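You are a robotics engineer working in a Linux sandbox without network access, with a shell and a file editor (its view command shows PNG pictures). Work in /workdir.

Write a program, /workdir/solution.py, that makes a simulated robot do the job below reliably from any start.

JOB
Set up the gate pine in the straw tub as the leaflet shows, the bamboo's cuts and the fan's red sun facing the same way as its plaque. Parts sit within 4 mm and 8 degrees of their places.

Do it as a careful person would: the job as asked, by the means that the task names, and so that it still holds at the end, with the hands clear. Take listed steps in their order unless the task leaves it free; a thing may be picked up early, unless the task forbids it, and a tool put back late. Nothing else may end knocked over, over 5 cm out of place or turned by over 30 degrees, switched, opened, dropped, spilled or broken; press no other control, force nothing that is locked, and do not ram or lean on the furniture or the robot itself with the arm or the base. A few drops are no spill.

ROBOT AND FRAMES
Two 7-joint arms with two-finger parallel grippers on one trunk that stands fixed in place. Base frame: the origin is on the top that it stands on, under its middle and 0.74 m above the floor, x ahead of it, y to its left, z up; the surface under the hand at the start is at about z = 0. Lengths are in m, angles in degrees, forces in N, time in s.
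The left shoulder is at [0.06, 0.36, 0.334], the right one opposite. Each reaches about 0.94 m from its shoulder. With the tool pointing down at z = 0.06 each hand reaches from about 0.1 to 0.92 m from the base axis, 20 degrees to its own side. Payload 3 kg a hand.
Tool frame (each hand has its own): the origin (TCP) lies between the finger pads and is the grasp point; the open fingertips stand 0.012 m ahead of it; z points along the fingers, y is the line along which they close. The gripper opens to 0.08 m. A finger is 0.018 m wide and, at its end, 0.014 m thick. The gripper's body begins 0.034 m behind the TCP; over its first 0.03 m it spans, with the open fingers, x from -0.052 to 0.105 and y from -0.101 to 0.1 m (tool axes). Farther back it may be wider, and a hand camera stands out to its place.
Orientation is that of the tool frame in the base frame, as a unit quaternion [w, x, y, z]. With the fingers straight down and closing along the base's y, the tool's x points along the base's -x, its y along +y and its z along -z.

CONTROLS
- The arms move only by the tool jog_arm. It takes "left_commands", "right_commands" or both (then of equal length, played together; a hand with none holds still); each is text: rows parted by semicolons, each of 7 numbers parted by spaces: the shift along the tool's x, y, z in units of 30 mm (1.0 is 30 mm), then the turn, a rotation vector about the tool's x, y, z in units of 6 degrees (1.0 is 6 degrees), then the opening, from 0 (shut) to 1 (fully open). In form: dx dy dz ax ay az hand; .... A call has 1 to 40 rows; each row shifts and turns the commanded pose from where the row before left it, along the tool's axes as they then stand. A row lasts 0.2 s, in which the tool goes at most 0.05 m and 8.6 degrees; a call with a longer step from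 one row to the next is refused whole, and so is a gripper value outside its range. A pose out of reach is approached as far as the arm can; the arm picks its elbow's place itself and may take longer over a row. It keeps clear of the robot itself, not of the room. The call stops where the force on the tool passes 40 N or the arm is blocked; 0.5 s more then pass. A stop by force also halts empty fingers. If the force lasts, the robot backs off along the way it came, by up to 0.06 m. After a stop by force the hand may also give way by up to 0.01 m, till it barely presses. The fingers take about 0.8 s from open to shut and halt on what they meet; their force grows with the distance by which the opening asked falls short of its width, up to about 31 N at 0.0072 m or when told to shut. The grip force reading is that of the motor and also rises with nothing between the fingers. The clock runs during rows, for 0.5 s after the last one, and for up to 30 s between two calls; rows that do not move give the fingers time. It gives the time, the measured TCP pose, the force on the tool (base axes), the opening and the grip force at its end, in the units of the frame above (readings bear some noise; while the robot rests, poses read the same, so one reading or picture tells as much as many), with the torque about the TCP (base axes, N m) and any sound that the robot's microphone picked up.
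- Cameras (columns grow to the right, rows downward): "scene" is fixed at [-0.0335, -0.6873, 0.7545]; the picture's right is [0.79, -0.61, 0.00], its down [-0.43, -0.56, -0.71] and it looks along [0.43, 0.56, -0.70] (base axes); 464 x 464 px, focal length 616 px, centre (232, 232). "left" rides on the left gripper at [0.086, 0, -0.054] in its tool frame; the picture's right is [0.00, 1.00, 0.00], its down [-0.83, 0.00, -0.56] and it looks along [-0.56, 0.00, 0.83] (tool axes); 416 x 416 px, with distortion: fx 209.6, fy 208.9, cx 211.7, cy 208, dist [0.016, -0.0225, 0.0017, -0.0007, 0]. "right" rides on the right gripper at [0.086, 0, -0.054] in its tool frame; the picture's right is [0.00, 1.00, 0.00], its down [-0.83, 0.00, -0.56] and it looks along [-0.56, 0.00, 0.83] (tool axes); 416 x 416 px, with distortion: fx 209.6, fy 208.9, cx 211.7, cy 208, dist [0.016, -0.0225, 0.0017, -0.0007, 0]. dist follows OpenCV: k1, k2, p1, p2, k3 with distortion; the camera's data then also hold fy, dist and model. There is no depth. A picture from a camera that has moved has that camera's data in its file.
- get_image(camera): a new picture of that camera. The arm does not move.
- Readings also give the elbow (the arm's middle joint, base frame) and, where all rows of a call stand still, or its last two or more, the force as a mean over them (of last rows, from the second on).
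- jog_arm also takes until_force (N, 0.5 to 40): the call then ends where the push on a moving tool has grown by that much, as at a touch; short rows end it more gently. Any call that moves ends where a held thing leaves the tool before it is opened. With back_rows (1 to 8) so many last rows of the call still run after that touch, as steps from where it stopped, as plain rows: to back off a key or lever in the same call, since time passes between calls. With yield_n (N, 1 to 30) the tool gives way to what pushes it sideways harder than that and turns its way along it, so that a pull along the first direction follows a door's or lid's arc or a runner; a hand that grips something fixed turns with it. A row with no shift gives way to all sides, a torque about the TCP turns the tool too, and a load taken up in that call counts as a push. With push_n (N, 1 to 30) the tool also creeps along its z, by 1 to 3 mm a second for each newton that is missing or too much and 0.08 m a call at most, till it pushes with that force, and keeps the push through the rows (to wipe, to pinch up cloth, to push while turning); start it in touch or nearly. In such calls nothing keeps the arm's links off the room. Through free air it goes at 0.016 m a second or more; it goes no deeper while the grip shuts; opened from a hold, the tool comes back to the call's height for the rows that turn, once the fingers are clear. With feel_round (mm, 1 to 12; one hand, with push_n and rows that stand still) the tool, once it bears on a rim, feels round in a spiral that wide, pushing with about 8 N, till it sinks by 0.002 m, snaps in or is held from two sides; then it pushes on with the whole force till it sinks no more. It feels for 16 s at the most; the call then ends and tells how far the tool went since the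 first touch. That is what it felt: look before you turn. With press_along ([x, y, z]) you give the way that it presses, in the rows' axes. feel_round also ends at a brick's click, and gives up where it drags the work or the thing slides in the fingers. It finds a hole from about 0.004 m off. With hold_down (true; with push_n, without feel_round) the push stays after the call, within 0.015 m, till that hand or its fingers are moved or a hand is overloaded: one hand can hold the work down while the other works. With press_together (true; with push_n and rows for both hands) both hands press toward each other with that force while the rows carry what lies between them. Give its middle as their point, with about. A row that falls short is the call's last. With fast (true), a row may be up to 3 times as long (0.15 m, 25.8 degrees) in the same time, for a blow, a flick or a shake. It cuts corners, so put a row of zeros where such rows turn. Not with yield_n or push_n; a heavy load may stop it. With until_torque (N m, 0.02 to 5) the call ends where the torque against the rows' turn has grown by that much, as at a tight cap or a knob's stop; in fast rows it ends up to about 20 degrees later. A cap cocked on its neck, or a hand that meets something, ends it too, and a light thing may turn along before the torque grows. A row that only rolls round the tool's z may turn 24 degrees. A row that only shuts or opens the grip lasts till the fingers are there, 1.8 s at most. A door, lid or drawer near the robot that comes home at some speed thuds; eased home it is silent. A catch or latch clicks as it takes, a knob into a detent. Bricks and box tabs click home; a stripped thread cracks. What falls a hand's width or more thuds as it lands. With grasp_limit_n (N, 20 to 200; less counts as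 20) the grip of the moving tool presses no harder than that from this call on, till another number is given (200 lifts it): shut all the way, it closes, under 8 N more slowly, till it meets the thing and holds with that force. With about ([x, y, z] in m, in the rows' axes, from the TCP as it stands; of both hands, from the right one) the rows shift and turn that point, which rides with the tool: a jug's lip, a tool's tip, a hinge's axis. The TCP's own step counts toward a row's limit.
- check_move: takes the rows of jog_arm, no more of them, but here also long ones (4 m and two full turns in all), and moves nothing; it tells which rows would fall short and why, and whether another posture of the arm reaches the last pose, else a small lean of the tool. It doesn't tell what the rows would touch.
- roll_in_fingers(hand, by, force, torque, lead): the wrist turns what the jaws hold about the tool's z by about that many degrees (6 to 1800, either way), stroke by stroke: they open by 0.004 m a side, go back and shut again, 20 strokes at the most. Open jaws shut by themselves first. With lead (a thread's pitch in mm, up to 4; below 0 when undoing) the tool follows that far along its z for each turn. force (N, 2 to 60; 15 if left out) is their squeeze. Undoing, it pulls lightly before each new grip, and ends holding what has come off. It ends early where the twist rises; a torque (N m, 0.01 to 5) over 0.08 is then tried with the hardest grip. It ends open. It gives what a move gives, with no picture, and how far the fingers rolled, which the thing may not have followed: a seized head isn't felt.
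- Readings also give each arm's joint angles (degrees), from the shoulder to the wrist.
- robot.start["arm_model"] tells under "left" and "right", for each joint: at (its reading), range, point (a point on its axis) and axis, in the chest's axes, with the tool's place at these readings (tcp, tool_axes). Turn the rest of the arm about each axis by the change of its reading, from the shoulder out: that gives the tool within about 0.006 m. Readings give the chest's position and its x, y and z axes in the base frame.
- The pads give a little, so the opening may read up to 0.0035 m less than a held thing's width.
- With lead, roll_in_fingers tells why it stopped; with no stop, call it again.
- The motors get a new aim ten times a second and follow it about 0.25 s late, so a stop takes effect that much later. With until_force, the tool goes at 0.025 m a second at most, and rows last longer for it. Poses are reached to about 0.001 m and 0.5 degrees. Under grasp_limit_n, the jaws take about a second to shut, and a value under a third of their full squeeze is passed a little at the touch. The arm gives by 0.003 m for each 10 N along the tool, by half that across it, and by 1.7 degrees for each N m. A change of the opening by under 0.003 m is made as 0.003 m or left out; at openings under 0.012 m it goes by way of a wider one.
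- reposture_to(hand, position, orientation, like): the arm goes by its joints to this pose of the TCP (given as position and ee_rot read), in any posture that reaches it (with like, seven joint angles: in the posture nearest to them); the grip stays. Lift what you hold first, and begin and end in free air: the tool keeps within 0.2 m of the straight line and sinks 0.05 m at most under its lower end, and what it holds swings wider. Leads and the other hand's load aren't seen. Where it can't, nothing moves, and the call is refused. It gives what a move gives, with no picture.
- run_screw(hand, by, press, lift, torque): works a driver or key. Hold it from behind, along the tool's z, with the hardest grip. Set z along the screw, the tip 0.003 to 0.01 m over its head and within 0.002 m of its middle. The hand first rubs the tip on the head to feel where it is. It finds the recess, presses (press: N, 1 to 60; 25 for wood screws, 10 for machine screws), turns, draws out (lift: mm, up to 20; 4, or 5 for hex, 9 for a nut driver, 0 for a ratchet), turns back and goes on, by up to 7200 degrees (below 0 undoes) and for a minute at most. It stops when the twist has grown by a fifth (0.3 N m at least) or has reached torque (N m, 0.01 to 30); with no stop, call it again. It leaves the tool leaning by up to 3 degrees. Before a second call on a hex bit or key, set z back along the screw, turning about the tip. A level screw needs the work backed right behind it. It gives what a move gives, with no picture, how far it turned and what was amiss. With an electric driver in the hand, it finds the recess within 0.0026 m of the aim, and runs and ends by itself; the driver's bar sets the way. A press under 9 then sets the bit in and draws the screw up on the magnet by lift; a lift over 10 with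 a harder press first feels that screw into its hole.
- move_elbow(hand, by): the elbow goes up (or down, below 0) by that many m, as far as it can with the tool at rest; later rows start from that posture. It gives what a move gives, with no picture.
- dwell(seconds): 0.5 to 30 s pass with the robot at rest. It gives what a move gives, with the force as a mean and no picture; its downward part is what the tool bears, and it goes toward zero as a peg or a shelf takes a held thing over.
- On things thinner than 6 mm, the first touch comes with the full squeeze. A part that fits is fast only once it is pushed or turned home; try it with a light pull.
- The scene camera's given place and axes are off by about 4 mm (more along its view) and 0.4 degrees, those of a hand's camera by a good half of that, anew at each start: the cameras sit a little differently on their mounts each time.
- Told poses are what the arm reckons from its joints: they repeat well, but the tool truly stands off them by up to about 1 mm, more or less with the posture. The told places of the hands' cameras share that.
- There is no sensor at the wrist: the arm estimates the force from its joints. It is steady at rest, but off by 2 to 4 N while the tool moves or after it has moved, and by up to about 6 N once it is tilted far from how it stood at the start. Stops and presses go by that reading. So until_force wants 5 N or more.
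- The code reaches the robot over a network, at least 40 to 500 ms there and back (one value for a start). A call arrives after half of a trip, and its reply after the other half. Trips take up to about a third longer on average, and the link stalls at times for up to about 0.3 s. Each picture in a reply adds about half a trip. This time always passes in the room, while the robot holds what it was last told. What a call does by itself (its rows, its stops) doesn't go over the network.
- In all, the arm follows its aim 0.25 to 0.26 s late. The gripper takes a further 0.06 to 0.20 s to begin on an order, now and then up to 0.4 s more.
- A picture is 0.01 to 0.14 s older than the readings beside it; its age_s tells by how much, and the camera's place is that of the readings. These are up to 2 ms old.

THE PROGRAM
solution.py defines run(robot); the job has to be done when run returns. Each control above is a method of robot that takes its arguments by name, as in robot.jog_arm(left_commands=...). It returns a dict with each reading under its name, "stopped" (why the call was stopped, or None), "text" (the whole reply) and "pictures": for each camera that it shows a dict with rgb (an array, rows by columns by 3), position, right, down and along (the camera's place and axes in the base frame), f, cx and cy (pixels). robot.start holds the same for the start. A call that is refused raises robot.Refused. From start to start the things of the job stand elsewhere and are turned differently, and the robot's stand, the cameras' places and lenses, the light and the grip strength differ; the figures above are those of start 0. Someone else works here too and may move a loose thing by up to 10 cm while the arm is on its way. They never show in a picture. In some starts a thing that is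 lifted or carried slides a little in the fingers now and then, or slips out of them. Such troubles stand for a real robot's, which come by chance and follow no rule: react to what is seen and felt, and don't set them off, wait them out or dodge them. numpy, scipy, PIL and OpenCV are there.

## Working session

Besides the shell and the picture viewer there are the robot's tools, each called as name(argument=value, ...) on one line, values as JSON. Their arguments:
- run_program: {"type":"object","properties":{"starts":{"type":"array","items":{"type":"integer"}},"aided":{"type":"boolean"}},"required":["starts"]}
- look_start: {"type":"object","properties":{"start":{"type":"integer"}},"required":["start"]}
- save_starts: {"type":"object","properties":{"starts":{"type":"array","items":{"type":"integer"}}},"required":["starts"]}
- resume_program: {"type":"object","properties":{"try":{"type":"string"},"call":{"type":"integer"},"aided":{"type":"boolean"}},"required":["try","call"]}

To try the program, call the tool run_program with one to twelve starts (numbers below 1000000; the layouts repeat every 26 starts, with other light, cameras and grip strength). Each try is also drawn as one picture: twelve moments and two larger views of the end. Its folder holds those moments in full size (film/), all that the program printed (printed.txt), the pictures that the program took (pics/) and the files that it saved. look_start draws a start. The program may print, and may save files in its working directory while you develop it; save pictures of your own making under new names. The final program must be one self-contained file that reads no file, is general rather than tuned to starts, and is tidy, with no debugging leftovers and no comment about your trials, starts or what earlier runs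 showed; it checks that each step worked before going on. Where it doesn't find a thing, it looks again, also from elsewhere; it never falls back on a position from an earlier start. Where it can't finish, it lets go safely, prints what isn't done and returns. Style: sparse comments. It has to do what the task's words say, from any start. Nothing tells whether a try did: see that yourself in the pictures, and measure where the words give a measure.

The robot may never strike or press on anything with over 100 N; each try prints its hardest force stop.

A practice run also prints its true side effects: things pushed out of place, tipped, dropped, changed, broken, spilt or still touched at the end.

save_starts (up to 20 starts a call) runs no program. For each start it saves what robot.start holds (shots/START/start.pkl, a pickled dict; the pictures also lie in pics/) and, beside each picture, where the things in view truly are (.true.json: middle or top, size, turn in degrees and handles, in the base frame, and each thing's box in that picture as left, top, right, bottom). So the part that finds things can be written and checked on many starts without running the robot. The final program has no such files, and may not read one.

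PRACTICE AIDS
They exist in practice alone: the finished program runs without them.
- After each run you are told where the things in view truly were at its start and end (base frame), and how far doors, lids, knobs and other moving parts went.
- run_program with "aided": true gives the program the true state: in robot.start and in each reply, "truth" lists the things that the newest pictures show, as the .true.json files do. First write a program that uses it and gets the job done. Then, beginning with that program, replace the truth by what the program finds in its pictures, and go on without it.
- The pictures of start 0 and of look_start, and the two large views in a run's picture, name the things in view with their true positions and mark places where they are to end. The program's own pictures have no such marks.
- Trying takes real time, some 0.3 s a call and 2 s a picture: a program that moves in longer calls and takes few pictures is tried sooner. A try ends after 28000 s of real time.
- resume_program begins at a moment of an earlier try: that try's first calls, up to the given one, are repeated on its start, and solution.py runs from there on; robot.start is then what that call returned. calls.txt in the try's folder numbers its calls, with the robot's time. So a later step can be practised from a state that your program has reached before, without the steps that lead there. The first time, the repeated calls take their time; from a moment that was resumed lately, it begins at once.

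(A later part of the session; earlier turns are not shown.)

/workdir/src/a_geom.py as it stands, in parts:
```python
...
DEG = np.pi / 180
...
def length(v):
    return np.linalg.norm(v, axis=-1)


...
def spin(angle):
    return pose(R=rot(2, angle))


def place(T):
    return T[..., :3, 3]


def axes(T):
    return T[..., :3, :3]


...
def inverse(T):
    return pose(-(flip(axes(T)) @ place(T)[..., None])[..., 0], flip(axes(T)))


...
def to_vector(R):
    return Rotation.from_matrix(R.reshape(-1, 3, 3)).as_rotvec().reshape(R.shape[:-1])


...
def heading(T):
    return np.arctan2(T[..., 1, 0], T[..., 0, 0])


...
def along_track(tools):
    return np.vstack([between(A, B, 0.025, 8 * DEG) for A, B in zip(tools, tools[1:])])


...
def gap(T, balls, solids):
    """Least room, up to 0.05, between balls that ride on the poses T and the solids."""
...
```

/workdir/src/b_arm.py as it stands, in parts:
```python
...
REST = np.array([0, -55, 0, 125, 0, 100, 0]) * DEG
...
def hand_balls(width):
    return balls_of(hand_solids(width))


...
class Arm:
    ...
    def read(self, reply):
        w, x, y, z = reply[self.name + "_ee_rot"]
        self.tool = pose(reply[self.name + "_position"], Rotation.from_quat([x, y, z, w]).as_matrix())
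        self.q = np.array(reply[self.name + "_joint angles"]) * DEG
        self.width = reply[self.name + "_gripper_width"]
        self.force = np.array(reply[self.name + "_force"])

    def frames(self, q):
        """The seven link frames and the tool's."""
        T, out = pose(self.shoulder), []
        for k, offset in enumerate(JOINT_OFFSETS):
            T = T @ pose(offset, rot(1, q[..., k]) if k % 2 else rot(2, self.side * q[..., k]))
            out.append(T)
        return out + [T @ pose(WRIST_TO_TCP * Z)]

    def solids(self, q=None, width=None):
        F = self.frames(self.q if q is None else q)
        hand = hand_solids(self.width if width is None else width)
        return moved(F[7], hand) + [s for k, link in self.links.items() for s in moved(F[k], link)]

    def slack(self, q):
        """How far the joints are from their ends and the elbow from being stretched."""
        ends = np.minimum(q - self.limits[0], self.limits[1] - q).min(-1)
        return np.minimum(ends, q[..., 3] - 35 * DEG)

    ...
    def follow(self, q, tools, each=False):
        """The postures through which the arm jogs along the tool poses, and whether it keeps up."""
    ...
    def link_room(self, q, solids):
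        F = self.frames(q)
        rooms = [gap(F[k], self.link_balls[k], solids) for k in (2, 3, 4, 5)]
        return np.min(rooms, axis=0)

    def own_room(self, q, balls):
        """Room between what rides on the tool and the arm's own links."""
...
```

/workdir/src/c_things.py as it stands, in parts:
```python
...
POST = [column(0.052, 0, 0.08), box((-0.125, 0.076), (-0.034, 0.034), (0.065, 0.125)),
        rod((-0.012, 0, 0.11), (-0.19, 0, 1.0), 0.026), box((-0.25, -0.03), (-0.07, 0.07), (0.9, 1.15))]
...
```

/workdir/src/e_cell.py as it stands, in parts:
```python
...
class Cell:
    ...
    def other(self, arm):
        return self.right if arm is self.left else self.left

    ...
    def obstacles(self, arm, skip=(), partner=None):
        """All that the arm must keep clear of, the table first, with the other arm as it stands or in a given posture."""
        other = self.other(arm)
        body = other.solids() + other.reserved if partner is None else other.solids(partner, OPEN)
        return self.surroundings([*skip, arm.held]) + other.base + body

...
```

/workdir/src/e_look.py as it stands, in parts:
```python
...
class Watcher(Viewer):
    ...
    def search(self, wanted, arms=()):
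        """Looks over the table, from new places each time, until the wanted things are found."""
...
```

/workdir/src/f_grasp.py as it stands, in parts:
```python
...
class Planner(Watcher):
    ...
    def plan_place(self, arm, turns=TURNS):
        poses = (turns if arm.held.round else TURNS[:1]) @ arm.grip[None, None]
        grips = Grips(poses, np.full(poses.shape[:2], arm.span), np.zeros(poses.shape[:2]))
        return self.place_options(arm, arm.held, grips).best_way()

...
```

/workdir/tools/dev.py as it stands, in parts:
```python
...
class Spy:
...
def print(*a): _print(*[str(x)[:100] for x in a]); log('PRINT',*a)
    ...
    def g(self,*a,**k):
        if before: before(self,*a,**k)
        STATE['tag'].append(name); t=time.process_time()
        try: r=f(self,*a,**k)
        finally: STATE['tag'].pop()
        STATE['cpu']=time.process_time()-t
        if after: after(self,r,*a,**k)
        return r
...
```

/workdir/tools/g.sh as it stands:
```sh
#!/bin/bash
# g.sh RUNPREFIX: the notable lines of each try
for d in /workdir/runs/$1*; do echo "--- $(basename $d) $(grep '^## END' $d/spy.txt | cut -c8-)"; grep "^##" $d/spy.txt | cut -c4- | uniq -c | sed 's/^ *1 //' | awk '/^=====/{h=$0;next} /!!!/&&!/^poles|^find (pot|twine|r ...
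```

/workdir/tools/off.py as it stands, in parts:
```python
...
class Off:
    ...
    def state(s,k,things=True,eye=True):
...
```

run_program(starts=[118,120,122,123,125,126,128,129], aided=true)

```text
start 118: the program ran to its end; ended at 1571 s after 598 calls; force stops 0; side effects: none; picture: runs/025_start118/film.png
truly, at the start (base frame, m): straw tub middle [0.38, 0.1, 0.038], turned 95.0 degrees; tall bamboo pole middle [0.369, 0.333, 0.125], turned -71.0 degrees; medium bamboo pole middle [0.353, 0.28, 0.108], turned -146.0 degrees; short bamboo pole middle [0.384, 0.385, 0.09], turned -86.0 degrees; straw rope ring middle [0.187, 0.252, 0.007], turned -35.0 degrees; pine sprig middle [0.153, 0.037, 0.019], turned 74.0 degrees; pine sprig middle [0.432, -0.332, 0.019], turned -91.0 degrees; berry sprig middle [0.106, -0.199, 0.018], turned -13.0 degrees; ornamental cabbage middle [0.403, -0.086, 0.014], turned 174.0 degrees; gold fan middle [0.36, -0.22, 0.069], turned -115.0 degrees; pole stand middle [0.369, 0.333, 0.02], turned -106.0 degrees; clay flower pot middle [0.66, 0.63, 0.07], turned -90.0 degrees; leaflet middle [0.648, 0.079, 0.133], turned -94.0 degrees; twine ball middle [0.66, -0.41, 0.035], turned -90.0 degrees; sprig stand middle [0.32, -0.15, 0.021], turned -90.0 degrees
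truly, at the end (base frame, m): straw tub middle [0.38, 0.1, 0.038], turned 95.0 degrees; tall bamboo pole middle [0.355, 0.097, 0.147], turned 95.0 degrees; medium bamboo pole middle [0.389, 0.083, 0.13], turned 94.0 degrees; short bamboo pole middle [0.386, 0.116, 0.112], turned 94.0 degrees; straw rope ring middle [0.377, 0.1, 0.082], turned -146.0 degrees; pine sprig middle [0.348, 0.165, 0.108], turned -39.0 degrees; pine sprig middle [0.359, 0.032, 0.108], turned -130.0 degrees; berry sprig middle [0.106, -0.199, 0.018], turned -13.0 degrees; ornamental cabbage middle [0.402, -0.172, 0.014], turned 167.0 degrees; gold fan middle [0.412, 0.16, 0.093], turned 95.0 degrees
no grip for the cabbage
no grip for the cabbage
no grip for the cabbage
no grip for the cabbage
no grip for the cabbage
no grip for the cabbage
no grip for the cabbage
Not done: cabbage, berry

start 120: the program ran to its end; ended at 2363 s after 1099 calls; force stops 0; side effects: none; picture: runs/025_start120/film.png
truly, at the start (base frame, m): straw tub middle [0.347, -0.11, 0.038], turned -90.0 degrees; tall bamboo pole middle [0.433, 0.12, 0.125], turned -33.0 degrees; medium bamboo pole middle [0.454, 0.069, 0.108], turned -108.0 degrees; short bamboo pole middle [0.412, 0.171, 0.09], turned -48.0 degrees; straw rope ring middle [0.168, 0.153, 0.007], turned -102.0 degrees; pine sprig middle [0.176, -0.015, 0.019], turned 111.0 degrees; pine sprig middle [0.476, -0.087, 0.019], turned 1.0 degrees; berry sprig middle [0.208, -0.406, 0.018], turned -29.0 degrees; ornamental cabbage middle [0.196, -0.261, 0.014], turned -119.0 degrees; gold fan middle [0.463, -0.38, 0.069], turned -90.0 degrees; sprig stand middle [0.398, -0.333, 0.021], turned -65.0 degrees; leaflet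 middle [0.662, -0.021, 0.133], turned -84.0 degrees; pole stand middle [0.433, 0.12, 0.02], turned -68.0 degrees; twine ball middle [0.66, -0.61, 0.035], turned -90.0 degrees; clay flower pot middle [0.66, 0.43, 0.07], turned -90.0 degrees
truly, at the end (base frame, m): straw tub middle [0.347, -0.11, 0.038], turned -90.0 degrees; tall bamboo pole middle [0.371, -0.11, 0.147], turned -89.0 degrees; medium bamboo pole middle [0.339, -0.093, 0.13], turned -91.0 degrees; short bamboo pole middle [0.339, -0.126, 0.112], turned -92.0 degrees; straw rope ring middle [0.35, -0.11, 0.082], turned -132.0 degrees; pine sprig middle [0.372, -0.174, 0.108], turned -97.0 degrees; pine sprig middle [0.374, -0.044, 0.108], turned 91.0 degrees; berry sprig middle [0.311, -0.051, 0.091], turned 8.0 degrees; ornamental cabbage middle [0.281, -0.109, 0.078], turned 165.0 degrees; gold fan middle [0.309, -0.167, 0.093], turned -90.0 degrees
the right arm has no way down with the short pole
no clear way for the right arm
the left arm has no way down with the fan
the left arm did not get through: out of reach
the left arm did not get through: out of reach
the left arm did not get through: out of reach
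the left arm did not get through: out of reach
the right arm has no way down with the cabbage
the left arm did not get through: out of reach
The gate pine is set up.

start 122: the program ran to its end; ended at 1588 s after 787 calls; force stops 0; side effects: none; picture: runs/025_start122/film.png
truly, at the start (base frame, m): straw tub middle [0.181, -0.036, 0.038], turned 84.0 degrees; tall bamboo pole middle [0.371, 0.223, 0.125], turned -54.0 degrees; medium bamboo pole middle [0.372, 0.168, 0.108], turned -129.0 degrees; short bamboo pole middle [0.369, 0.278, 0.09], turned -69.0 degrees; straw rope ring middle [0.132, 0.162, 0.007], turned -95.0 degrees; pine sprig middle [0.537, -0.215, 0.019], turned 175.0 degrees; pine sprig middle [0.423, -0.452, 0.019], turned 85.0 degrees; berry sprig middle [0.386, -0.038, 0.018], turned 31.0 degrees; ornamental cabbage middle [0.461, -0.352, 0.014], turned -78.0 degrees; gold fan middle [0.347, -0.33, 0.069], turned -117.0 degrees; leaflet middle [0.588, 0.113, 0.133], turned -88.0 degrees; sprig stand middle [0.309, -0.259, 0.021], turned -92.0 degrees; pole stand middle [0.371, 0.223, 0.02], turned -89.0 degrees; twine ball middle [0.66, -0.51, 0.035], turned -90.0 degrees
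truly, at the end (base frame, m): straw tub middle [0.181, -0.036, 0.038], turned 84.0 degrees; tall bamboo pole middle [0.157, -0.033, 0.147], turned 82.0 degrees; medium bamboo pole middle [0.188, -0.055, 0.13], turned 86.0 degrees; short bamboo pole middle [0.191, -0.021, 0.112], turned 84.0 degrees; straw rope ring middle [0.178, -0.036, 0.082], turned 160.0 degrees; pine sprig middle [0.552, -0.223, 0.019], turned 160.0 degrees; pine sprig middle [0.423, -0.452, 0.019], turned 85.0 degrees; berry sprig middle [0.386, -0.038, 0.018], turned 31.0 degrees; ornamental cabbage middle [0.461, -0.352, 0.014], turned -78.0 degrees; gold fan middle [0.347, -0.33, 0.069], turned -117.0 degrees
the left arm has no way down with the pine
the left arm has no way down with the pine
the left arm has no way down with the pine
no clear way for the right arm
the right arm did not get through: out of reach
the right arm did not get through: out of reach
Not done: left pine, right pine, fan, cabbage, berry

start 123: the program ran to its end; ended at 1646 s after 730 calls; force stops 0; side effects: none; picture: runs/025_start123/film.png
truly, at the start (base frame, m): straw tub middle [0.384, 0.011, 0.038], turned 93.0 degrees; tall bamboo pole middle [0.322, 0.267, 0.125], turned -29.0 degrees; medium bamboo pole middle [0.346, 0.218, 0.108], turned -104.0 degrees; short bamboo pole middle [0.298, 0.317, 0.09], turned -44.0 degrees; straw rope ring middle [0.145, 0.206, 0.007], turned -127.0 degrees; pine sprig middle [0.458, -0.351, 0.019], turned -17.0 degrees; pine sprig middle [0.186, -0.216, 0.019], turned 180.0 degrees; berry sprig middle [0.16, -0.027, 0.018], turned 139.0 degrees; ornamental cabbage middle [0.438, -0.166, 0.014], turned 171.0 degrees; gold fan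 middle [0.355, -0.322, 0.069], turned -112.0 degrees; leaflet middle [0.64, 0.011, 0.133], turned -94.0 degrees; pole stand middle [0.322, 0.267, 0.02], turned -64.0 degrees; clay flower pot middle [0.66, 0.53, 0.07], turned -90.0 degrees; sprig stand middle [0.311, -0.255, 0.021], turned -87.0 degrees
truly, at the end (base frame, m): straw tub middle [0.384, 0.011, 0.038], turned 93.0 degrees; tall bamboo pole middle [0.359, 0.01, 0.147], turned 94.0 degrees; medium bamboo pole middle [0.392, -0.005, 0.13], turned 93.0 degrees; short bamboo pole middle [0.391, 0.028, 0.112], turned 93.0 degrees; straw rope ring middle [0.381, 0.012, 0.082], turned -60.0 degrees; pine sprig middle [0.354, 0.075, 0.108], turned -5.0 degrees; pine sprig middle [0.361, -0.057, 0.108], turned 155.0 degrees; berry sprig middle [0.425, -0.044, 0.091], turned -89.0 degrees; ornamental cabbage middle [0.451, 0.014, 0.078], turned 96.0 degrees; gold fan middle [0.418, 0.07, 0.093], turned 93.0 degrees
The gate pine is set up.

start 125: the program ran to its end; ended at 2276 s after 1036 calls; force stops 0; side effects: none; picture: runs/025_start125/film.png
truly, at the start (base frame, m): straw tub middle [0.347, -0.01, 0.038], turned -90.0 degrees; tall bamboo pole middle [0.335, 0.28, 0.125], turned -40.0 degrees; medium bamboo pole middle [0.349, 0.227, 0.108], turned -115.0 degrees; short bamboo pole middle [0.321, 0.333, 0.09], turned -55.0 degrees; straw rope ring middle [0.18, 0.208, 0.007], turned 13.0 degrees; pine sprig middle [0.448, 0.1, 0.019], turned 0.0 degrees; pine sprig middle [0.439, -0.201, 0.019], turned 173.0 degrees; berry sprig middle [0.158, -0.011, 0.018], turned -165.0 degrees; ornamental cabbage middle [0.489, -0.384, 0.015], turned 126.0 degrees; gold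 fan middle [0.354, -0.346, 0.069], turned -111.0 degrees; pole stand middle [0.335, 0.28, 0.02], turned -75.0 degrees; leaflet middle [0.668, 0.086, 0.133], turned -88.0 degrees; twine ball middle [0.66, -0.51, 0.035], turned -90.0 degrees; clay flower pot middle [0.66, 0.53, 0.07], turned -90.0 degrees
truly, at the end (base frame, m): straw tub middle [0.347, -0.01, 0.038], turned -90.0 degrees; tall bamboo pole middle [0.372, -0.011, 0.147], turned -90.0 degrees; medium bamboo pole middle [0.339, 0.008, 0.13], turned -89.0 degrees; short bamboo pole middle [0.34, -0.028, 0.112], turned -91.0 degrees; straw rope ring middle [0.35, -0.009, 0.082], turned -7.0 degrees; pine sprig middle [0.373, 0.056, 0.108], turned -14.0 degrees; pine sprig middle [0.372, -0.075, 0.108], turned 69.0 degrees; berry sprig middle [0.309, 0.047, 0.091], turned 139.0 degrees; ornamental cabbage middle [0.279, -0.009, 0.078], turned -129.0 degrees; gold fan middle [0.31, -0.068, 0.093], turned -90.0 degrees
the left arm has no way down with the short pole
The gate pine is set up.

start 126: the program ran to its end; ended at 1713 s after 814 calls; force stops 0; side effects: none; picture: runs/025_start126/film.png
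truly, at the start (base frame, m): straw tub middle [0.416, 0.009, 0.038], turned 161.0 degrees; tall bamboo pole middle [0.366, 0.277, 0.125], turned -37.0 degrees; medium bamboo pole middle [0.384, 0.224, 0.108], turned -112.0 degrees; short bamboo pole middle [0.349, 0.329, 0.09], turned -52.0 degrees; straw rope ring middle [0.207, 0.123, 0.007], turned -89.0 degrees; pine sprig middle [0.476, -0.325, 0.019], turned 163.0 degrees; pine sprig middle [0.112, -0.129, 0.019], turned 155.0 degrees; berry sprig middle [0.245, -0.07, 0.018], turned -6.0 degrees; ornamental cabbage middle [0.166, -0.063, 0.014], turned 8.0 degrees; gold fan middle [0.368, -0.327, 0.069], turned -108.0 degrees; pole stand middle [0.366, 0.277, 0.02], turned -72.0 degrees; leaflet middle [0.653, 0.015, 0.133], turned -89.0 degrees; sprig stand middle [0.32, -0.262, 0.021], turned -83.0 degrees; clay flower pot middle [0.66, 0.53, 0.07], turned -90.0 degrees; twine ball middle [0.66, -0.51, 0.035], turned -90.0 degrees
truly, at the end (base frame, m): straw tub middle [0.416, 0.009, 0.038], turned 161.0 degrees; tall bamboo pole middle [0.409, -0.015, 0.147], turned 162.0 degrees; medium bamboo pole middle [0.434, 0.011, 0.13], turned 160.0 degrees; short bamboo pole middle [0.402, 0.022, 0.112], turned 164.0 degrees; straw rope ring middle [0.415, 0.005, 0.082], turned 7.0 degrees; pine sprig middle [0.47, -0.038, 0.108], turned -153.0 degrees; pine sprig middle [0.344, 0.004, 0.108], turned 121.0 degrees; berry sprig middle [0.482, 0.025, 0.091], turned -42.0 degrees; ornamental cabbage middle [0.438, 0.071, 0.078], turned -64.0 degrees; gold fan middle [0.374, 0.063, 0.093], turned 161.0 degrees
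no view of the tall pole
the berry slipped out of the left hand
The gate pine is set up.

start 128: the program ran to its end; ended at 1560 s after 779 calls; force stops 0; side effects: none; picture: runs/025_start128/film.png
truly, at the start (base frame, m): straw tub middle [0.301, -0.038, 0.038], turned 77.0 degrees; tall bamboo pole middle [0.28, 0.182, 0.125], turned -50.0 degrees; medium bamboo pole middle [0.285, 0.127, 0.108], turned -125.0 degrees; short bamboo pole middle [0.276, 0.236, 0.09], turned -65.0 degrees; straw rope ring middle [0.111, 0.172, 0.007], turned -64.0 degrees; pine sprig middle [0.121, 0.048, 0.019], turned 16.0 degrees; pine sprig middle [0.12, -0.128, 0.019], turned 164.0 degrees; berry sprig middle [-0.015, -0.214, 0.018], turned -31.0 degrees; ornamental cabbage middle [0.241, -0.482, 0.014], turned 17.0 degrees; gold fan middle [0.298, -0.353, 0.069], turned -109.0 degrees; leaflet middle [0.562, 0.049, 0.133], turned -92.0 degrees; twine ball middle [0.56, -0.56, 0.035], turned -90.0 degrees; pole stand middle [0.28, 0.182, 0.02], turned -85.0 degrees; sprig stand middle [0.251, -0.288, 0.021], turned -84.0 degrees
truly, at the end (base frame, m): straw tub middle [0.301, -0.038, 0.038], turned 77.0 degrees; tall bamboo pole middle [0.276, -0.033, 0.147], turned 77.0 degrees; medium bamboo pole middle [0.306, -0.057, 0.13], turned 81.0 degrees; short bamboo pole middle [0.312, -0.023, 0.112], turned 75.0 degrees; straw rope ring middle [0.299, -0.039, 0.082], turned 173.0 degrees; pine sprig middle [0.261, -0.096, 0.108], turned 138.0 degrees; pine sprig middle [0.29, 0.034, 0.108], turned -35.0 degrees; berry sprig middle [0.325, -0.102, 0.091], turned 126.0 degrees; ornamental cabbage middle [0.366, -0.053, 0.078], turned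 -104.0 degrees; gold fan middle [0.351, 0.009, 0.093], turned 77.0 degrees
The gate pine is set up.

start 129: the program ran to its end; ended at 1599 s after 784 calls; force stops 0; side effects: none; picture: runs/025_start129/film.png
truly, at the start (base frame, m): straw tub middle [0.402, -0.096, 0.038], turned -6.0 degrees; tall bamboo pole middle [0.361, 0.126, 0.125], turned -63.0 degrees; medium bamboo pole middle [0.353, 0.072, 0.108], turned -138.0 degrees; short bamboo pole middle [0.368, 0.181, 0.09], turned -78.0 degrees; straw rope ring middle [0.142, 0.004, 0.007], turned 82.0 degrees; pine sprig middle [0.268, -0.485, 0.019], turned 61.0 degrees; pine sprig middle [0.456, -0.298, 0.019], turned 3.0 degrees; berry sprig middle [0.078, -0.207, 0.018], turned 109.0 degrees; ornamental cabbage middle [0.202, -0.208, 0.014], turned 171.0 degrees; gold fan middle [0.368, -0.443, 0.069], turned -116.0 degrees; sprig stand middle [0.329, -0.372, 0.021], turned -91.0 degrees; leaflet middle [0.633, -0.124, 0.133], turned -86.0 degrees; pole stand middle [0.361, 0.126, 0.02], turned -98.0 degrees; clay flower pot middle [0.66, 0.43, 0.07], turned -90.0 degrees
truly, at the end (base frame, m): straw tub middle [0.402, -0.096, 0.038], turned -6.0 degrees; tall bamboo pole middle [0.405, -0.071, 0.147], turned -6.0 degrees; medium bamboo pole middle [0.385, -0.102, 0.13], turned -5.0 degrees; short bamboo pole middle [0.417, -0.106, 0.112], turned -5.0 degrees; straw rope ring middle [0.401, -0.094, 0.082], turned 87.0 degrees; pine sprig middle [0.471, -0.076, 0.108], turned 147.0 degrees; pine sprig middle [0.34, -0.063, 0.108], turned 38.0 degrees; berry sprig middle [0.341, -0.127, 0.091], turned -150.0 degrees; ornamental cabbage middle [0.395, -0.163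, 0.078], turned 152.0 degrees; gold fan middle [0.455, -0.139, 0.093], turned -7.0 degrees
the left arm has no way down with the berry
The gate pine is set up.
```

```bash
cd /workdir; tools/g.sh 025 130 | grep -v "^find\|no grip"
```

```text
--- 025_start118 real 1895 cpu 732 pics 139
===== pine left pine t=833
fit pine [102, 103] ok q [0.46, 0.43] sd [0.73, 0.89, 1.26] 0.0 e[1.0, 0.2, 2.9] t4.4 y0.0 !!! tub e[1.2, -1.2, -0.5] t0.0 y-0.3
===== cabbage cabbage t=1067
SHOVE ('cabbage', 'right', np.float64(1.5), array([ 0.392, -0.023,  0.033]), array([ 0.035, -0.061,  0.   ]))
fit cabbage [119, 120] ok q [0.59, 0.62] sd [0.68, 0.73, 0.45] 0.0 e[4.7, -1.9, 1.9] t1.5 y0.0 !!! tub 
SHOVE ('cabbage', 'right', np.float64(1.8), array([ 0.425, -0.072,  0.032]), array([ 0.035, -0.061,  0.   ]))
SHOVE ('cabbage', 'right', np.float64(1.6), array([ 0.42 , -0.081,  0.033]), array([ 0.035, -0.061,  0.   ]))
SHOVE None
SHOVE None
SHOVE None
SHOVE None
SHOVE None
SHOVE None
SHOVE None
PRINT Not done: cabbage, berry
--- 025_start120 real 2053 cpu 534 pics 238
===== short pole short pole t=220
NOJOG
PRINT the right arm has no way down with the short pole
slippage 25.9 e[-0.1, -12.9, 1.4] t-1.5 y-7.5 !!!
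gauge 26.4
slippage 13.9 e[-6.2, -1.0, 2.7] t4.3 y7.0 !!!
===== fan fan t=1082
PRINT no clear way for the right arm
NOJOG
PRINT the left arm has no way down with the fan
===== cabbage cabbage t=1558
PRINT the left arm did not get through: out of reach
PRINT the left arm did not get through: out of reach
PRINT the left arm did not get through: out of reach
PRINT the left arm did not get through: out of reach
PRINT the right arm has no way down with the cabbage
===== berry berry t=1980
PRINT the left arm did not get through: out of reach
SNUG berry 10.4
===== fan fan t=2333
PRINT The gate pine is set up.
--- 025_start122 real 1557 cpu 312 pics 202
NEWS pine e[-12.5, 16.4, 4.0] t4.0 y0.0 !!!
===== medium pole medium pole t=232
NEWS pine e[-0.2, -0.4, 3.9] t4.5 y0.0 !!!
fit medium pole [33, 34, 32] NO q [0.6, 0.59, 0.51] sd [0.59, 0.45, 0.34] 3.6 e[0.0, 1.4, 1.3] t0.8 y72.7 !!! tub e[0.7, -0.3, -0.
gauge 28.8
NOJOG
===== pine left pine t=638
NOJOG
NOJOG
PRINT the left arm has no way down with the pine
NOJOG
NOJOG
PRINT the left arm has no way down with the pine
NOJOG
PRINT the left arm has no way down with the pine
PRINT no clear way for the right arm
PRINT the right arm did not get through: out of reach
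NEWS pine e[-3.9, 5.2, 3.8] t4.5 y0.0 !!!
NEWS pine e[-0.6, -0.5, 3.7] t4.7 y0.0 !!!
NEWS pine e[1.4, 3.8, 3.7] t4.6 y0.0 !!!
NEWS pine e[-0.4, -0.5, 3.6] t4.7 y0.0 !!!
PRINT the right arm did not get through: out of reach
NEWS pine e[3.8, 4.9, 3.6] t4.8 y0.0 !!!
NEWS pine e[-1.2, -0.8, 3.6] t4.8 y0.0 !!!
NEWS pine e[-2.6, 5.4, 3.6] t4.8 y0.0 !!!
fit pine [198, 199, 197] ok q [0.45, 0.48, 0.58] sd [0.43, 0.55, 0.45] 0.0 e[3.8, 1.2, -4.1] t0.1 y0.0 !!! tub 
slippage 0.0 e[3.7, 1.2, -4.1] t0.1 y0.0 !!!
put_down
PRINT Not done: left pine, right pine, fan, cabbage, berry
--- 025_start123 real 1384 cpu 268 pics 173
NEWS pine e[0.1, 14.3, 2.7] t2.7 y0.0 !!!
===== tall pole tall pole t=132
NEWS pine e[2.8, 4.3, 2.7] t2.7 y0.0 !!!
===== medium pole medium pole t=399
NEWS pine e[-5.2, -0.6, 2.7] t2.7 y0.0 !!!
===== ring ring t=1467
fit ring [156, 157] NO q [0.57, 0.49] sd [0.52, 0.53, 0.82] 0.0 e[-3.2, -0.2, 2.5] t4.3 y0.0 !!! tub e[0.4, 0.6, -0.5] t0.0 y0.3
===== pine left pine t=1571
fit pine [165, 166] ok q [0.42, 0.46] sd [0.8, 0.77, 0.93] 0.0 e[1.0, 1.4, 9.3] t1.3 y0.0 !!! tub e[1.3, 0.2, -0.5] t0.0 y0.3
===== fan fan t=1629
PRINT The gate pine is set up.
--- 025_start125 real 1821 cpu 314 pics 252
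===== short pole short pole t=339
PRINT the left arm has no way down with the short pole
FEEL : it sank and bears again, or is held from two sides; the comm
===== ring ring t=1025
gauge 10.4
===== pine right pine t=1266
MOVED ornamental cabbage [0.489, -0.384, 0.015] 126.0 -> [0.501, -0.418, 0.015] -95.0 77
gauge 27.0
===== berry berry t=1823
gauge 100.1
===== pine left pine t=2164
fit pine [243, 244] NO q [0.5, 0.34] sd [0.79, 0.95, 0.83] 0.0 e[-1.8, -1.1, 5.8] t1.5 y0.0 !!! tub e[-1.9, -1.5, -0.5] t0.0 y0.0
fit pine [243, 244, 245] ok q [0.43, 0.34, 0.45] sd [0.63, 0.57, 0.72] 0.0 e[-1.6, -1.7, 7.8] t0.4 y0.0 !!! tub e[-1.9, -1.6, -0.5
===== fan fan t=2238
PRINT The gate pine is set up.
--- 025_start126 real 1533 cpu 318 pics 202
===== tall pole tall pole t=127
PRINT no view of the tall pole
===== short pole short pole t=391
fit short pole [58, 59, 57] ok q [0.73, 0.63, 0.3] sd [0.43, 0.44, 0.38] 0.5 e[0.9, 0.2, 0.8] t0.4 y0.1 tub e[0.9, -5.6, -0.5] t0.
===== fan fan t=1104
fit fan [132, 133] ok q [0.67, 0.68] sd [0.59, 0.8, 0.52] 0.7 e[0.7, 0.6, -3.0] t0.9 y4.2 !!! tub 
===== berry berry t=1305
PRINT the berry slipped out of the left hand
===== fan fan t=1686
PRINT The gate pine is set up.
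--- 025_start128 real 1512 cpu 327 pics 183
===== short pole short pole t=223
FEEL 
===== medium pole medium pole t=402
fit medium pole [51, 52, 50] ok q [0.39, 0.84, 0.33] sd [0.54, 0.51, 0.41] 1.3 e[0.2, -1.7, 1.8] t0.9 y-5.2 !!! tub e[0.8, -1.7, -
slippage 0.0 e[0.3, -2.1, 1.6] t-0.8 y-5.0 !!!
===== ring ring t=489
MOVED pine sprig [0.121, 0.048, 0.019] 16.0 -> [0.108, 0.043, 0.019] 17.0 90
fit ring [78, 79] NO q [0.69, 0.75] sd [0.46, 0.48, 0.64] 0.0 e[1.4, -0.1, -0.0] t4.1 y0.0 !!! tub e[1.0, -0.2, -0.5] t0.0 y0.1
===== pine right pine t=894
slippage 6.9 e[-1.4, -4.9, -2.4] t2.3 y0.0 !!!
===== pine right pine t=1496
fit pine [175, 176] ok q [0.4, 0.39] sd [0.63, 0.95, 0.76] 0.0 e[0.8, -0.9, 5.2] t0.1 y0.0 !!! tub e[0.7, -1.1, -0.5] t0.0 y0.1
===== fan fan t=1542
PRINT The gate pine is set up.
--- 025_start129 real 1525 cpu 332 pics 193
===== pine right pine t=744
NEWS pine e[-6.5, -8.6, 4.1] t5.1 y0.0 !!!
NEWS pine e[-0.9, -1.2, 3.6] t5.1 y0.0 !!!
fit pine [95, 96, 94] ok q [0.51, 0.31, 0.48] sd [0.69, 0.74, 1.5] 0.0 e[3.7, -7.1, -3.5] t1.0 y0.0 !!! tub e[0.6, -3.0, -0.5] t0.
gauge 9.1
fit pine [99, 100, 98] ok q [0.5, 0.43, 0.58] sd [0.47, 0.49, 0.65] 0.0 e[1.4, -4.7, 6.0] t3.6 y0.0 !!! tub e[1.2, -3.9, -0.5] t0.
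gauge 11.1
gauge 10.2
slippage 5.6 e[0.9, -3.1, 5.0] t3.5 y0.0 !!!
===== cabbage cabbage t=1071
fit cabbage [142, 143] ok q [0.71, 0.49] sd [1.81, 1.43, 0.57] 0.0 e[-3.0, -0.0, -0.0] t5.3 y0.0 !!! tub e[-1.3, -2.0, -0.5] t0.0 
===== berry berry t=1175
PRINT the left arm has no way down with the berry
===== cabbage cabbage t=1574
fit cabbage [189, 190] ok q [0.73, 0.53] sd [1.91, 1.52, 0.58] 0.0 e[-2.3, -0.6, -0.0] t4.2 y0.0 !!! tub e[-1.3, -2.1, -0.5] t0.0 
===== fan fan t=1585
PRINT The gate pine is set up.
```

```bash
cd /workdir && sed -n '/===== cabbage/,$p' runs/025_start118/spy.txt | grep -v "reposture_to\|get_image" | cut -c1-230 | head -50
```

```text
## ===== cabbage cabbage t=1067
## fit cabbage [116, 117] ok q [0.68, 0.68] sd [0.55, 0.77, 0.48] 0.0 e[1.6, 0.1, 0.9] t0.2 y0.0 tub 
## plan_pick cabbage cabbage None total inf cpu 15
## plan_pick cabbage cabbage None total inf cpu 16
## SHOVE ('cabbage', 'right', np.float64(1.5), array([ 0.392, -0.023,  0.033]), array([ 0.035, -0.061,  0.   ]))
511 jog_arm {'right_commands': '2 rows'} t=1110.8 p=[0.4281, -0.0775, 0.1022] q=[6, 21, 25, 130, 14, 52, -114] w=0.0 F=[-1.8, -3.5, -0.1]  
513 jog_arm {'right_commands': '2 rows'} t=1114.1 p=[0.4015, -0.0413, 0.0955] q=[1, 17, 38, 145, 22, 20, -55] w=0.0 F=[-2.1, -3.1, 1.5]  
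515 jog_arm {'right_commands': '15 rows', 'until_force': 10} t=1118.3 p=[0.3914, -0.0229, 0.0339] q=[9, 29, 32, 142, 17, 11, -52] w=0.0 F=[-2.3, -1.3, 0.9]  
516 jog_arm {'right_commands': '25 rows', 'until_force': 10} t=1123.9 p=[0.4292, -0.0875, 0.034] q=[-2, 28, 33, 144, 16, 13, -60] w=0.0 F=[-1.9, -2.4, 1.2]  
517 jog_arm {'right_commands': '15 rows'} t=1127.6 p=[0.4363, -0.1026, 0.095] q=[-9, 16, 39, 146, 21, 23, -63] w=0.0 F=[-0.7, -2.2, 1.3]  
518 jog_arm {'right_commands': '-0.0640 0.0612 -0.3068 0.0045 0.0062 -0.0109 0.0000'} t=1128.4 p=[0.4362, -0.1026, 0.1037] q=[-10, 14, 40, 146, 22, 24, -63] w=0.0 F=[-1.6, -3.0, 0.6]  
521 jog_arm {'right_commands': '2 rows'} t=1134.1 p=[0.3035, -0.36, 0.6034] q=[0, -55, 0, 125, 0, 100, 0] w=0.08 F=[-1.6, -2.5, 0.2]  
## NEWS cabbage e[3.9, -2.2, 0.9] t0.0 y0.0
## fit cabbage [119, 120] ok q [0.59, 0.62] sd [0.68, 0.73, 0.45] 0.0 e[4.7, -1.9, 1.9] t1.5 y0.0 !!! tub 
## plan_pick cabbage cabbage None total inf cpu 17
## plan_pick cabbage cabbage None total inf cpu 16
## SHOVE ('cabbage', 'right', np.float64(1.8), array([ 0.425, -0.072,  0.032]), array([ 0.035, -0.061,  0.   ]))
527 jog_arm {'right_commands': '2 rows'} t=1176.6 p=[0.4406, -0.154, 0.0925] q=[-8, 25, 26, 129, 21, 61, -143] w=0.0 F=[-1.3, -2.7, 1.9]  
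531 jog_arm {'right_commands': '15 rows', 'until_force': 10} t=1188.0 p=[0.4254, -0.0726, 0.0334] q=[20, 30, 9, 129, 39, 47, -30] w=0.0 F=[-0.7, -2.5, 0.9]  
532 jog_arm {'right_commands': '25 rows', 'until_force': 10} t=1193.6 p=[0.4624, -0.1349, 0.0315] q=[16, 30, 5, 126, 34, 52, -34] w=0.0 F=[-0.6, -2.6, 2.6]  
533 jog_arm {'right_commands': '15 rows'} t=1197.3 p=[0.4924, -0.1538, 0.0829] q=[14, 26, 3, 123, 30, 59, -32] w=0.0 F=[-1.9, -3.8, 0.8]  
534 jog_arm {'right_commands': '2 rows'} t=1198.3 p=[0.4922, -0.1547, 0.1021] q=[14, 23, 3, 124, 30, 62, -30] w=0.0 F=[-0.6, -2.5, -0.2]  
536 jog_arm {'right_commands': '2 rows'} t=1203.2 p=[0.3039, -0.3602, 0.6032] q=[-1, -55, 0, 125, 0, 100, -1] w=0.08 F=[-1.9, -1.8, -0.6]  
## NEWS cabbage e[2.7, -1.5, 2.0] t1.4 y0.0
## fit cabbage [122, 123] ok q [0.65, 0.66] sd [0.61, 0.73, 0.46] 0.0 e[1.8, -0.4, 1.5] t-0.6 y0.0 tub 
## plan_pick cabbage cabbage None total inf cpu 14
## plan_pick cabbage cabbage None total inf cpu 15
## SHOVE ('cabbage', 'right', np.float64(1.6), array([ 0.42 , -0.081,  0.033]), array([ 0.035, -0.061,  0.   ]))
542 jog_arm {'right_commands': '2 rows'} t=1246.3 p=[0.4396, -0.1644, 0.0935] q=[-10, 26, 29, 127, 12, 65, -157] w=0.0 F=[0.0, -4.7, 2.8]  
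546 jog_arm {'right_commands': '15 rows', 'until_force': 10} t=1258.1 p=[0.4204, -0.0807, 0.0333] q=[13, 31, 18, 126, 15, 50, 34] w=0.0 F=[-2.3, -4.1, 2.1]  
547 jog_arm {'right_commands': '26 rows', 'until_force': 10} t=1263.9 p=[0.4576, -0.148, 0.0331] q=[8, 31, 14, 124, 12, 54, 29] w=0.0 F=[-0.9, -2.5, 0.5]  
548 jog_arm {'right_commands': '16 rows'} t=1267.8 p=[0.4893, -0.1473, 0.0873] q=[7, 28, 14, 119, 11, 63, 30] w=0.0 F=[-0.2, -3.0, -0.4]  
549 jog_arm {'right_commands': '2 rows'} t=1268.8 p=[0.4709, -0.1479, 0.0961] q=[7, 24, 14, 123, 12, 62, 30] w=0.0 F=[-0.5, -3.9, 0.4]  
551 jog_arm {'right_commands': '2 rows'} t=1273.6 p=[0.3033, -0.3601, 0.6031] q=[0, -55, 0, 125, 0, 100, 0] w=0.0795 F=[-1.7, -1.8, 0.8]  
## NEWS cabbage e[1.4, -2.1, 1.4] t-0.6 y0.0
## fit cabbage [125, 126] ok q [0.67, 0.64] sd [0.59, 0.69, 0.45] 0.0 e[0.7, -0.7, 1.0] t-0.0 y0.0 tub 
## plan_pick cabbage cabbage None total inf cpu 14
## plan_pick cabbage cabbage None total inf cpu 16
## SHOVE None
## PRINT no grip for the cabbage
## fit cabbage [127, 128] ok q [0.66, 0.67] sd [0.6, 0.72, 0.49] 0.0 e[1.7, -1.8, 2.0] t-1.3 y0.0 tub 
## plan_pick cabbage cabbage None total inf cpu 14
## plan_pick cabbage cabbage None total inf cpu 16
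## SHOVE None
## PRINT no grip for the cabbage
## fit cabbage [129, 130] ok q [0.67, 0.67] sd [0.61, 0.75, 0.54] 0.0 e[1.6, -0.9, 1.7] t-1.0 y0.0 tub 
## plan_pick cabbage cabbage None total inf cpu 14
## plan_pick cabbage cabbage None total inf cpu 14
## SHOVE None
## PRINT no grip for the cabbage
```

```bash
cd /workdir && grep "^##" runs/025_start122/spy.txt | cut -c4-150 | sed -n '/===== pine left/,$p' | grep -v "^fit\|NEWS" | head -120
```

```text
===== pine left pine t=638
plan_pick pine left pine left price 1.0 at [2.0, 2.0, 62.0] lean 75 w10 total 6.3 cpu 9
plan_place left price 5.0 at [-2.0, -2.0, 62.0] lean 75 w10 
insert
gauge 4.0
plan_place left price 5.2 at [-2.0, -1.0, 58.0] lean 73 w10 again
NOJOG
plan_place left price 5.2 at [-2.0, -1.0, 58.0] lean 73 w10 
insert
gauge 3.2
plan_place left price 5.2 at [-3.0, -1.0, 60.0] lean 75 w10 again
NOJOG
PRINT the left arm has no way down with the pine
plan_place left price 10.5 at [-3.0, -1.0, 60.0] lean 75 w10 
plan_handover right price 6.3 at [-2.0, -2.0, 25.0] lean 90 w10 cpu 7
hand_over
gauge 2.3
slippage 0.0 e[1.4, -0.9, 0.3] t-0.3 y0.0
plan_place None 
plan_handover left price 3.1 at [3.0, 1.0, 62.0] lean 75 w10 cpu 4
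hand_over
gauge 3.6
slippage 0.0 e[1.8, -2.1, 0.2] t-0.8 y0.0
plan_place left price 2.8 at [-2.0, -3.0, 62.0] lean 75 w10 
insert
gauge 4.4
plan_place left price 3.4 at [-1.0, 0.0, 60.0] lean 74 w10 again
NOJOG
plan_place left price 3.4 at [-1.0, 0.0, 60.0] lean 74 w10 
insert
gauge 1.3
plan_place left price 3.5 at [-1.0, -1.0, 60.0] lean 75 w10 again
NOJOG
PRINT the left arm has no way down with the pine
plan_place left price 7.8 at [-1.0, -0.0, 60.0] lean 75 w10 
plan_handover right price 5.1 at [-1.0, 0.0, 121.0] lean 30 w38 cpu 5
insert
gauge 2.3
plan_place left price 8.2 at [-2.0, 1.0, 60.0] lean 75 w10 again
NOJOG
PRINT the left arm has no way down with the pine
plan_place left price 11.3 at [-2.0, 1.0, 60.0] lean 75 w10 
plan_handover right price 5.2 at [-1.0, 0.0, 121.0] lean 30 w38 cpu 5
hand_over
gauge 7.2
plan_place left price 11.7 at [-2.0, 2.0, 62.0] lean 79 w10 
plan_handover right price 4.6 at [-1.0, -1.0, 121.0] lean 30 w38 cpu 4
hand_over
gauge 2.2
slippage 0.0 e[0.8, 0.3, 0.3] t0.3 y0.0
plan_place right price 6.7 at [-0.0, 2.0, 121.0] lean 30 w38 
plan_handover left price 7.6 at [6.0, 5.0, 73.0] lean 90 w10 cpu 5
insert
PRINT no clear way for the right arm
plan_place right price 17.9 at [-0.0, 2.0, 121.0] lean 30 w38 
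plan_handover left price 7.6 at [6.0, 5.0, 73.0] lean 90 w10 cpu 5
hand_over
gauge 2.6
slippage 0.0 e[0.2, -0.4, 2.6] t-0.2 y0.0
plan_place None 
plan_handover right price 4.6 at [-1.0, -1.0, 121.0] lean 30 w38 cpu 5
hand_over
gauge 1.5
slippage 0.0 e[0.4, -1.1, 1.0] t-0.5 y0.0
plan_place right price 17.1 at [-1.0, 0.0, 121.0] lean 30 w38 
plan_handover left price 7.6 at [5.0, 6.0, 73.0] lean 90 w10 cpu 5
hand_over
gauge 1.4
slippage 0.0 e[0.2, -1.7, 2.1] t0.6 y0.0
PRINT the right arm did not get through: out of reach
plan_place None 
plan_handover right price 4.6 at [-1.0, -1.0, 121.0] lean 30 w38 cpu 6
hand_over
gauge 3.0
slippage 0.0 e[0.9, -0.4, 1.2] t0.3 y0.0
plan_place right price 17.4 at [-1.0, 1.0, 121.0] lean 30 w38 
plan_handover left price 7.6 at [4.0, 6.0, 73.0] lean 90 w10 cpu 6
hand_over
gauge 1.7
slippage 0.0 e[1.1, -0.5, -0.6] t0.2 y0.0
plan_place None 
plan_handover right price 4.6 at [-1.0, -1.0, 121.0] lean 30 w38 cpu 6
hand_over
gauge 2.0
slippage 0.0 e[0.7, -0.4, -0.1] t0.5 y0.0
plan_place right price 17.0 at [-1.0, -0.0, 120.0] lean 30 w38 
plan_handover left price 7.6 at [4.0, 6.0, 73.0] lean 90 w10 cpu 6
hand_over
gauge 2.6
slippage 0.0 e[0.4, 0.0, -0.8] t-0.1 y0.0
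plan_place None 
plan_handover right price 4.6 at [-0.0, -1.0, 121.0] lean 30 w38 cpu 5
hand_over
gauge 1.7
slippage 0.0 e[0.3, -0.4, 0.6] t-0.5 y0.0
plan_place right price 16.9 at [-1.0, 0.0, 120.0] lean 30 w38 
plan_handover left price 7.6 at [3.0, 7.0, 73.0] lean 90 w10 cpu 5
hand_over
gauge 0.9
slippage 0.0 e[0.7, -0.8, 0.9] t-0.0 y0.0
PRINT the right arm did not get through: out of reach
plan_place None 
plan_handover right price 4.6 at [-0.0, -1.0, 121.0] lean 30 w38 cpu 5
hand_over
gauge 6.2
plan_place left price 9.0 at [-6.0, -5.0, 76.0] lean 88 w10 
plan_handover right price 4.6 at [-0.0, -1.0, 121.0] lean 30 w38 cpu 5
hand_over
gauge 2.7
slippage 0.0 e[0.7, 1.8, -3.1] t0.1 y0.0
plan_place right price 16.8 at [-2.0, 0.0, 122.0] lean 30 w38 
plan_handover left price 7.6 at [1.0, 7.0, 73.0] lean 90 w10 cpu 5
hand_over
gauge 4.2
slippage 0.0 e[0.7, -0.1, 0.4] t-0.2 y0.0
plan_place None 
plan_handover right price 4.6 at [-0.0, -1.0, 121.0] lean 30 w38 cpu 5
hand_over
gauge 5.8
slippage 0.0 e[3.7, 1.2, -4.1] t0.1 y0.0 !!!
```

```bash
cd /workdir && cat > /tmp/t1.py <<'E'
exec(open('/workdir/tools/off.py').read())
import re
for run in ('025_start122','025_start120','025_start125','025_start129','024_start121'):
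    L=open(f'/workdir/runs/{run}/spy.txt').read().split('\n'); o=Off(run); last=None
    for i,l in enumerate(L):
        m=re.search(r'shot (\d+)',l)
        if m: last=int(m.group(1))
        if 'no way down' in l:
            k=last; j=o.state(k); arm=next(a for a in j.arms if a.held); part=arm.held
            way=j.plan_place(arm, spin(heading(inverse(j.tub.pose) @ part.pose))[None])
            if way is None: print(run,k,part.kind,'None'); continue
            off=inverse(arm.tool)@way.track[0]; tr=along_track([arm.tool,*way.track])
            path,ok=arm.follow(arm.q,tr,each=True); ob=j.other(arm)
            print(run,k,part.kind,'off %.1f %.1f'%(length(place(off))*1000,length(to_vector(axes(off)))/DEG),'ok',ok.all(),'slack',(arm.slack(path).min()/DEG).round(),'room',arm.link_room(path,j.obstacles(arm)).min().round(3),'other',arm.link_room(path,ob.solids()).min().round(3),'q',(arm.q/DEG).round(),'plan',(way.start/DEG).round())
E
python3 /tmp/t1.py
```

```text
025_start122 90 pine off 0.5 0.1 ok True slack 14.0 room 0.0 other 0.0 q [  32.   80.   72.   75.  -24.  132. -129.] plan [  32.   82.   74.   74.  -26.  132. -127.]
025_start122 110 pine off 0.7 0.3 ok True slack 27.0 room 0.002 other 0.002 q [ 33.  66.  56.  81.  -8. 121.  45.] plan [ 34.  65.  55.  81.  -7. 121.  44.]
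025_start122 114 pine off 0.6 0.1 ok True slack 16.0 room -0.017 other -0.017 q [ 34.  78.  68.  74. -22. 132.  50.] plan [ 32.  82.  73.  74. -25. 133.  53.]
025_start120 40 short pole off 0.3 0.2 ok False slack 3.0 room 0.05 other 0.05 q [  40.  -31.   -8.  168. -149.    9.  -32.] plan [  37.  -31.   -4.  168. -151.    8.  -28.]
025_start120 164 fan off 0.5 0.3 ok True slack 23.0 room 0.001 other 0.001 q [ 43.  62.  57.  58. -49. 127.  -1.] plan [ 43.  62.  58.  58. -50. 127.  -1.]
025_start120 192 cabbage off 0.5 0.3 ok True slack 13.0 room 0.017 other 0.05 q [-37. -12. 117. 148. -42.  83. 106.] plan [-41. -11. 122. 147. -42.  84. 107.]
025_start125 46 short pole off 0.7 0.5 ok True slack 27.0 room 0.032 other 0.032 q [ 17.  66.  77.  97. -69. 139.  -3.] plan [ 16.  71.  81.  96. -72. 144.  -1.]
025_start129 150 berry off 0.3 0.4 ok True slack 25.0 room 0.011 other 0.011 q [  34.   63.   65.   71.  -57.  132. -182.] plan [  32.   65.   68.   71.  -60.  133. -181.]
024_start121 153 berry off 0.8 0.3 ok False slack 11.0 room 0.05 other 0.05 q [ -12.  -39.   80.  162. -133.   15.   11.] plan [ -14.  -43.   82.  161. -136.   12.   17.]
024_start121 157 berry off 0.4 0.2 ok False slack 12.0 room 0.05 other 0.05 q [109. -40. -81. 162. 144.  15. -22.] plan [111. -47. -87. 160. 153.  11. -37.]
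```

```bash
cd /workdir && cat > /tmp/t7.py <<'E'
exec(open('/workdir/tools/off.py').read())
import re
o=Off('025_start120'); j=o.job
for f in sorted(glob.glob('/workdir/runs/02[0-9]*/spy.txt')):
    Q={'left':REST,'right':REST}
    for l in open(f):
        m=re.search(r"(left|right).* q=(\[[^\]]*\]) w=([\d.]+)",l)
        if not m: continue
        a=j.left if m.group(1)=='left' else j.right; q=np.array(eval(m.group(2)))*DEG; Q[a.name]=q; w=float(m.group(3))
        if 'would meet' in l or 'short by' in l:
            ot=j.other(a); F=a.frames(q); hb=hand_balls(w); g=lambda s:int(gap(F[7][None],hb,s)[0]*1000); lr=lambda s:[int(gap(F[k][None],a.link_balls[k],s)[0]*1000) for k in (2,3,4,5)]
            print(f[14:26],a.name[0],place(F[7]).round(2),'hand: post',g(POST),'obase',g(ot.base),'base',g(a.base),'oarm',g(ot.solids(Q[ot.name])),'own',int(a.own_room(q[None],hb)[0]*1000),'links: post',min(lr(POST)),'ob',min(lr(ot.base)),'oa',min(lr(ot.solids(Q[ot.name]))),re.search(r'row \d+: ([^;]*); short by ([\d.]+)',l).groups() if re.search(r'row \d+: ([^;]*); short by ([\d.]+)',l) else l[-90:])
E
python3 /tmp/t7.py
```

```text
023_start112 r [0.23 0.23 0.08] hand: post 49 obase 33 base 49 oarm 45 own 49 links: post 49 ob 49 oa 49 ("the arm would meet the robot's body", '0.007')
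023_start112 r [0.23 0.23 0.09] hand: post 49 obase 32 base 49 oarm 36 own 49 links: post 49 ob 49 oa 46 ("the arm would meet the robot's body", '0.009')
024_start121 l [ 0.1  -0.18  0.04] hand: post 49 obase 24 base 49 oarm 49 own 49 links: post 49 ob 49 oa 34 ("the arm would meet the robot's body", '0.004')
025_start120 l [ 0.17 -0.23  0.06] hand: post 49 obase 25 base 49 oarm 49 own 49 links: post 49 ob 49 oa 49 ("the arm would meet the robot's body", '0.003')
025_start120 l [ 0.17 -0.24  0.03] hand: post 49 obase 27 base 49 oarm 45 own 49 links: post 49 ob 49 oa 49 ("the arm would meet the robot's body", '0.004')
025_start120 l [ 0.17 -0.24  0.04] hand: post 49 obase 24 base 49 oarm 42 own 49 links: post 43 ob 49 oa 49 ("the arm would meet the robot's body", '0.005')
025_start120 l [ 0.17 -0.24  0.03] hand: post 49 obase 30 base 49 oarm 46 own 49 links: post 35 ob 49 oa 49 ("the arm would meet the robot's body", '0.005')
025_start120 l [ 0.23 -0.38  0.04] hand: post 49 obase 22 base 49 oarm 49 own 49 links: post 49 ob 43 oa 38 ("the arm would meet the robot's body", '0.004')
```

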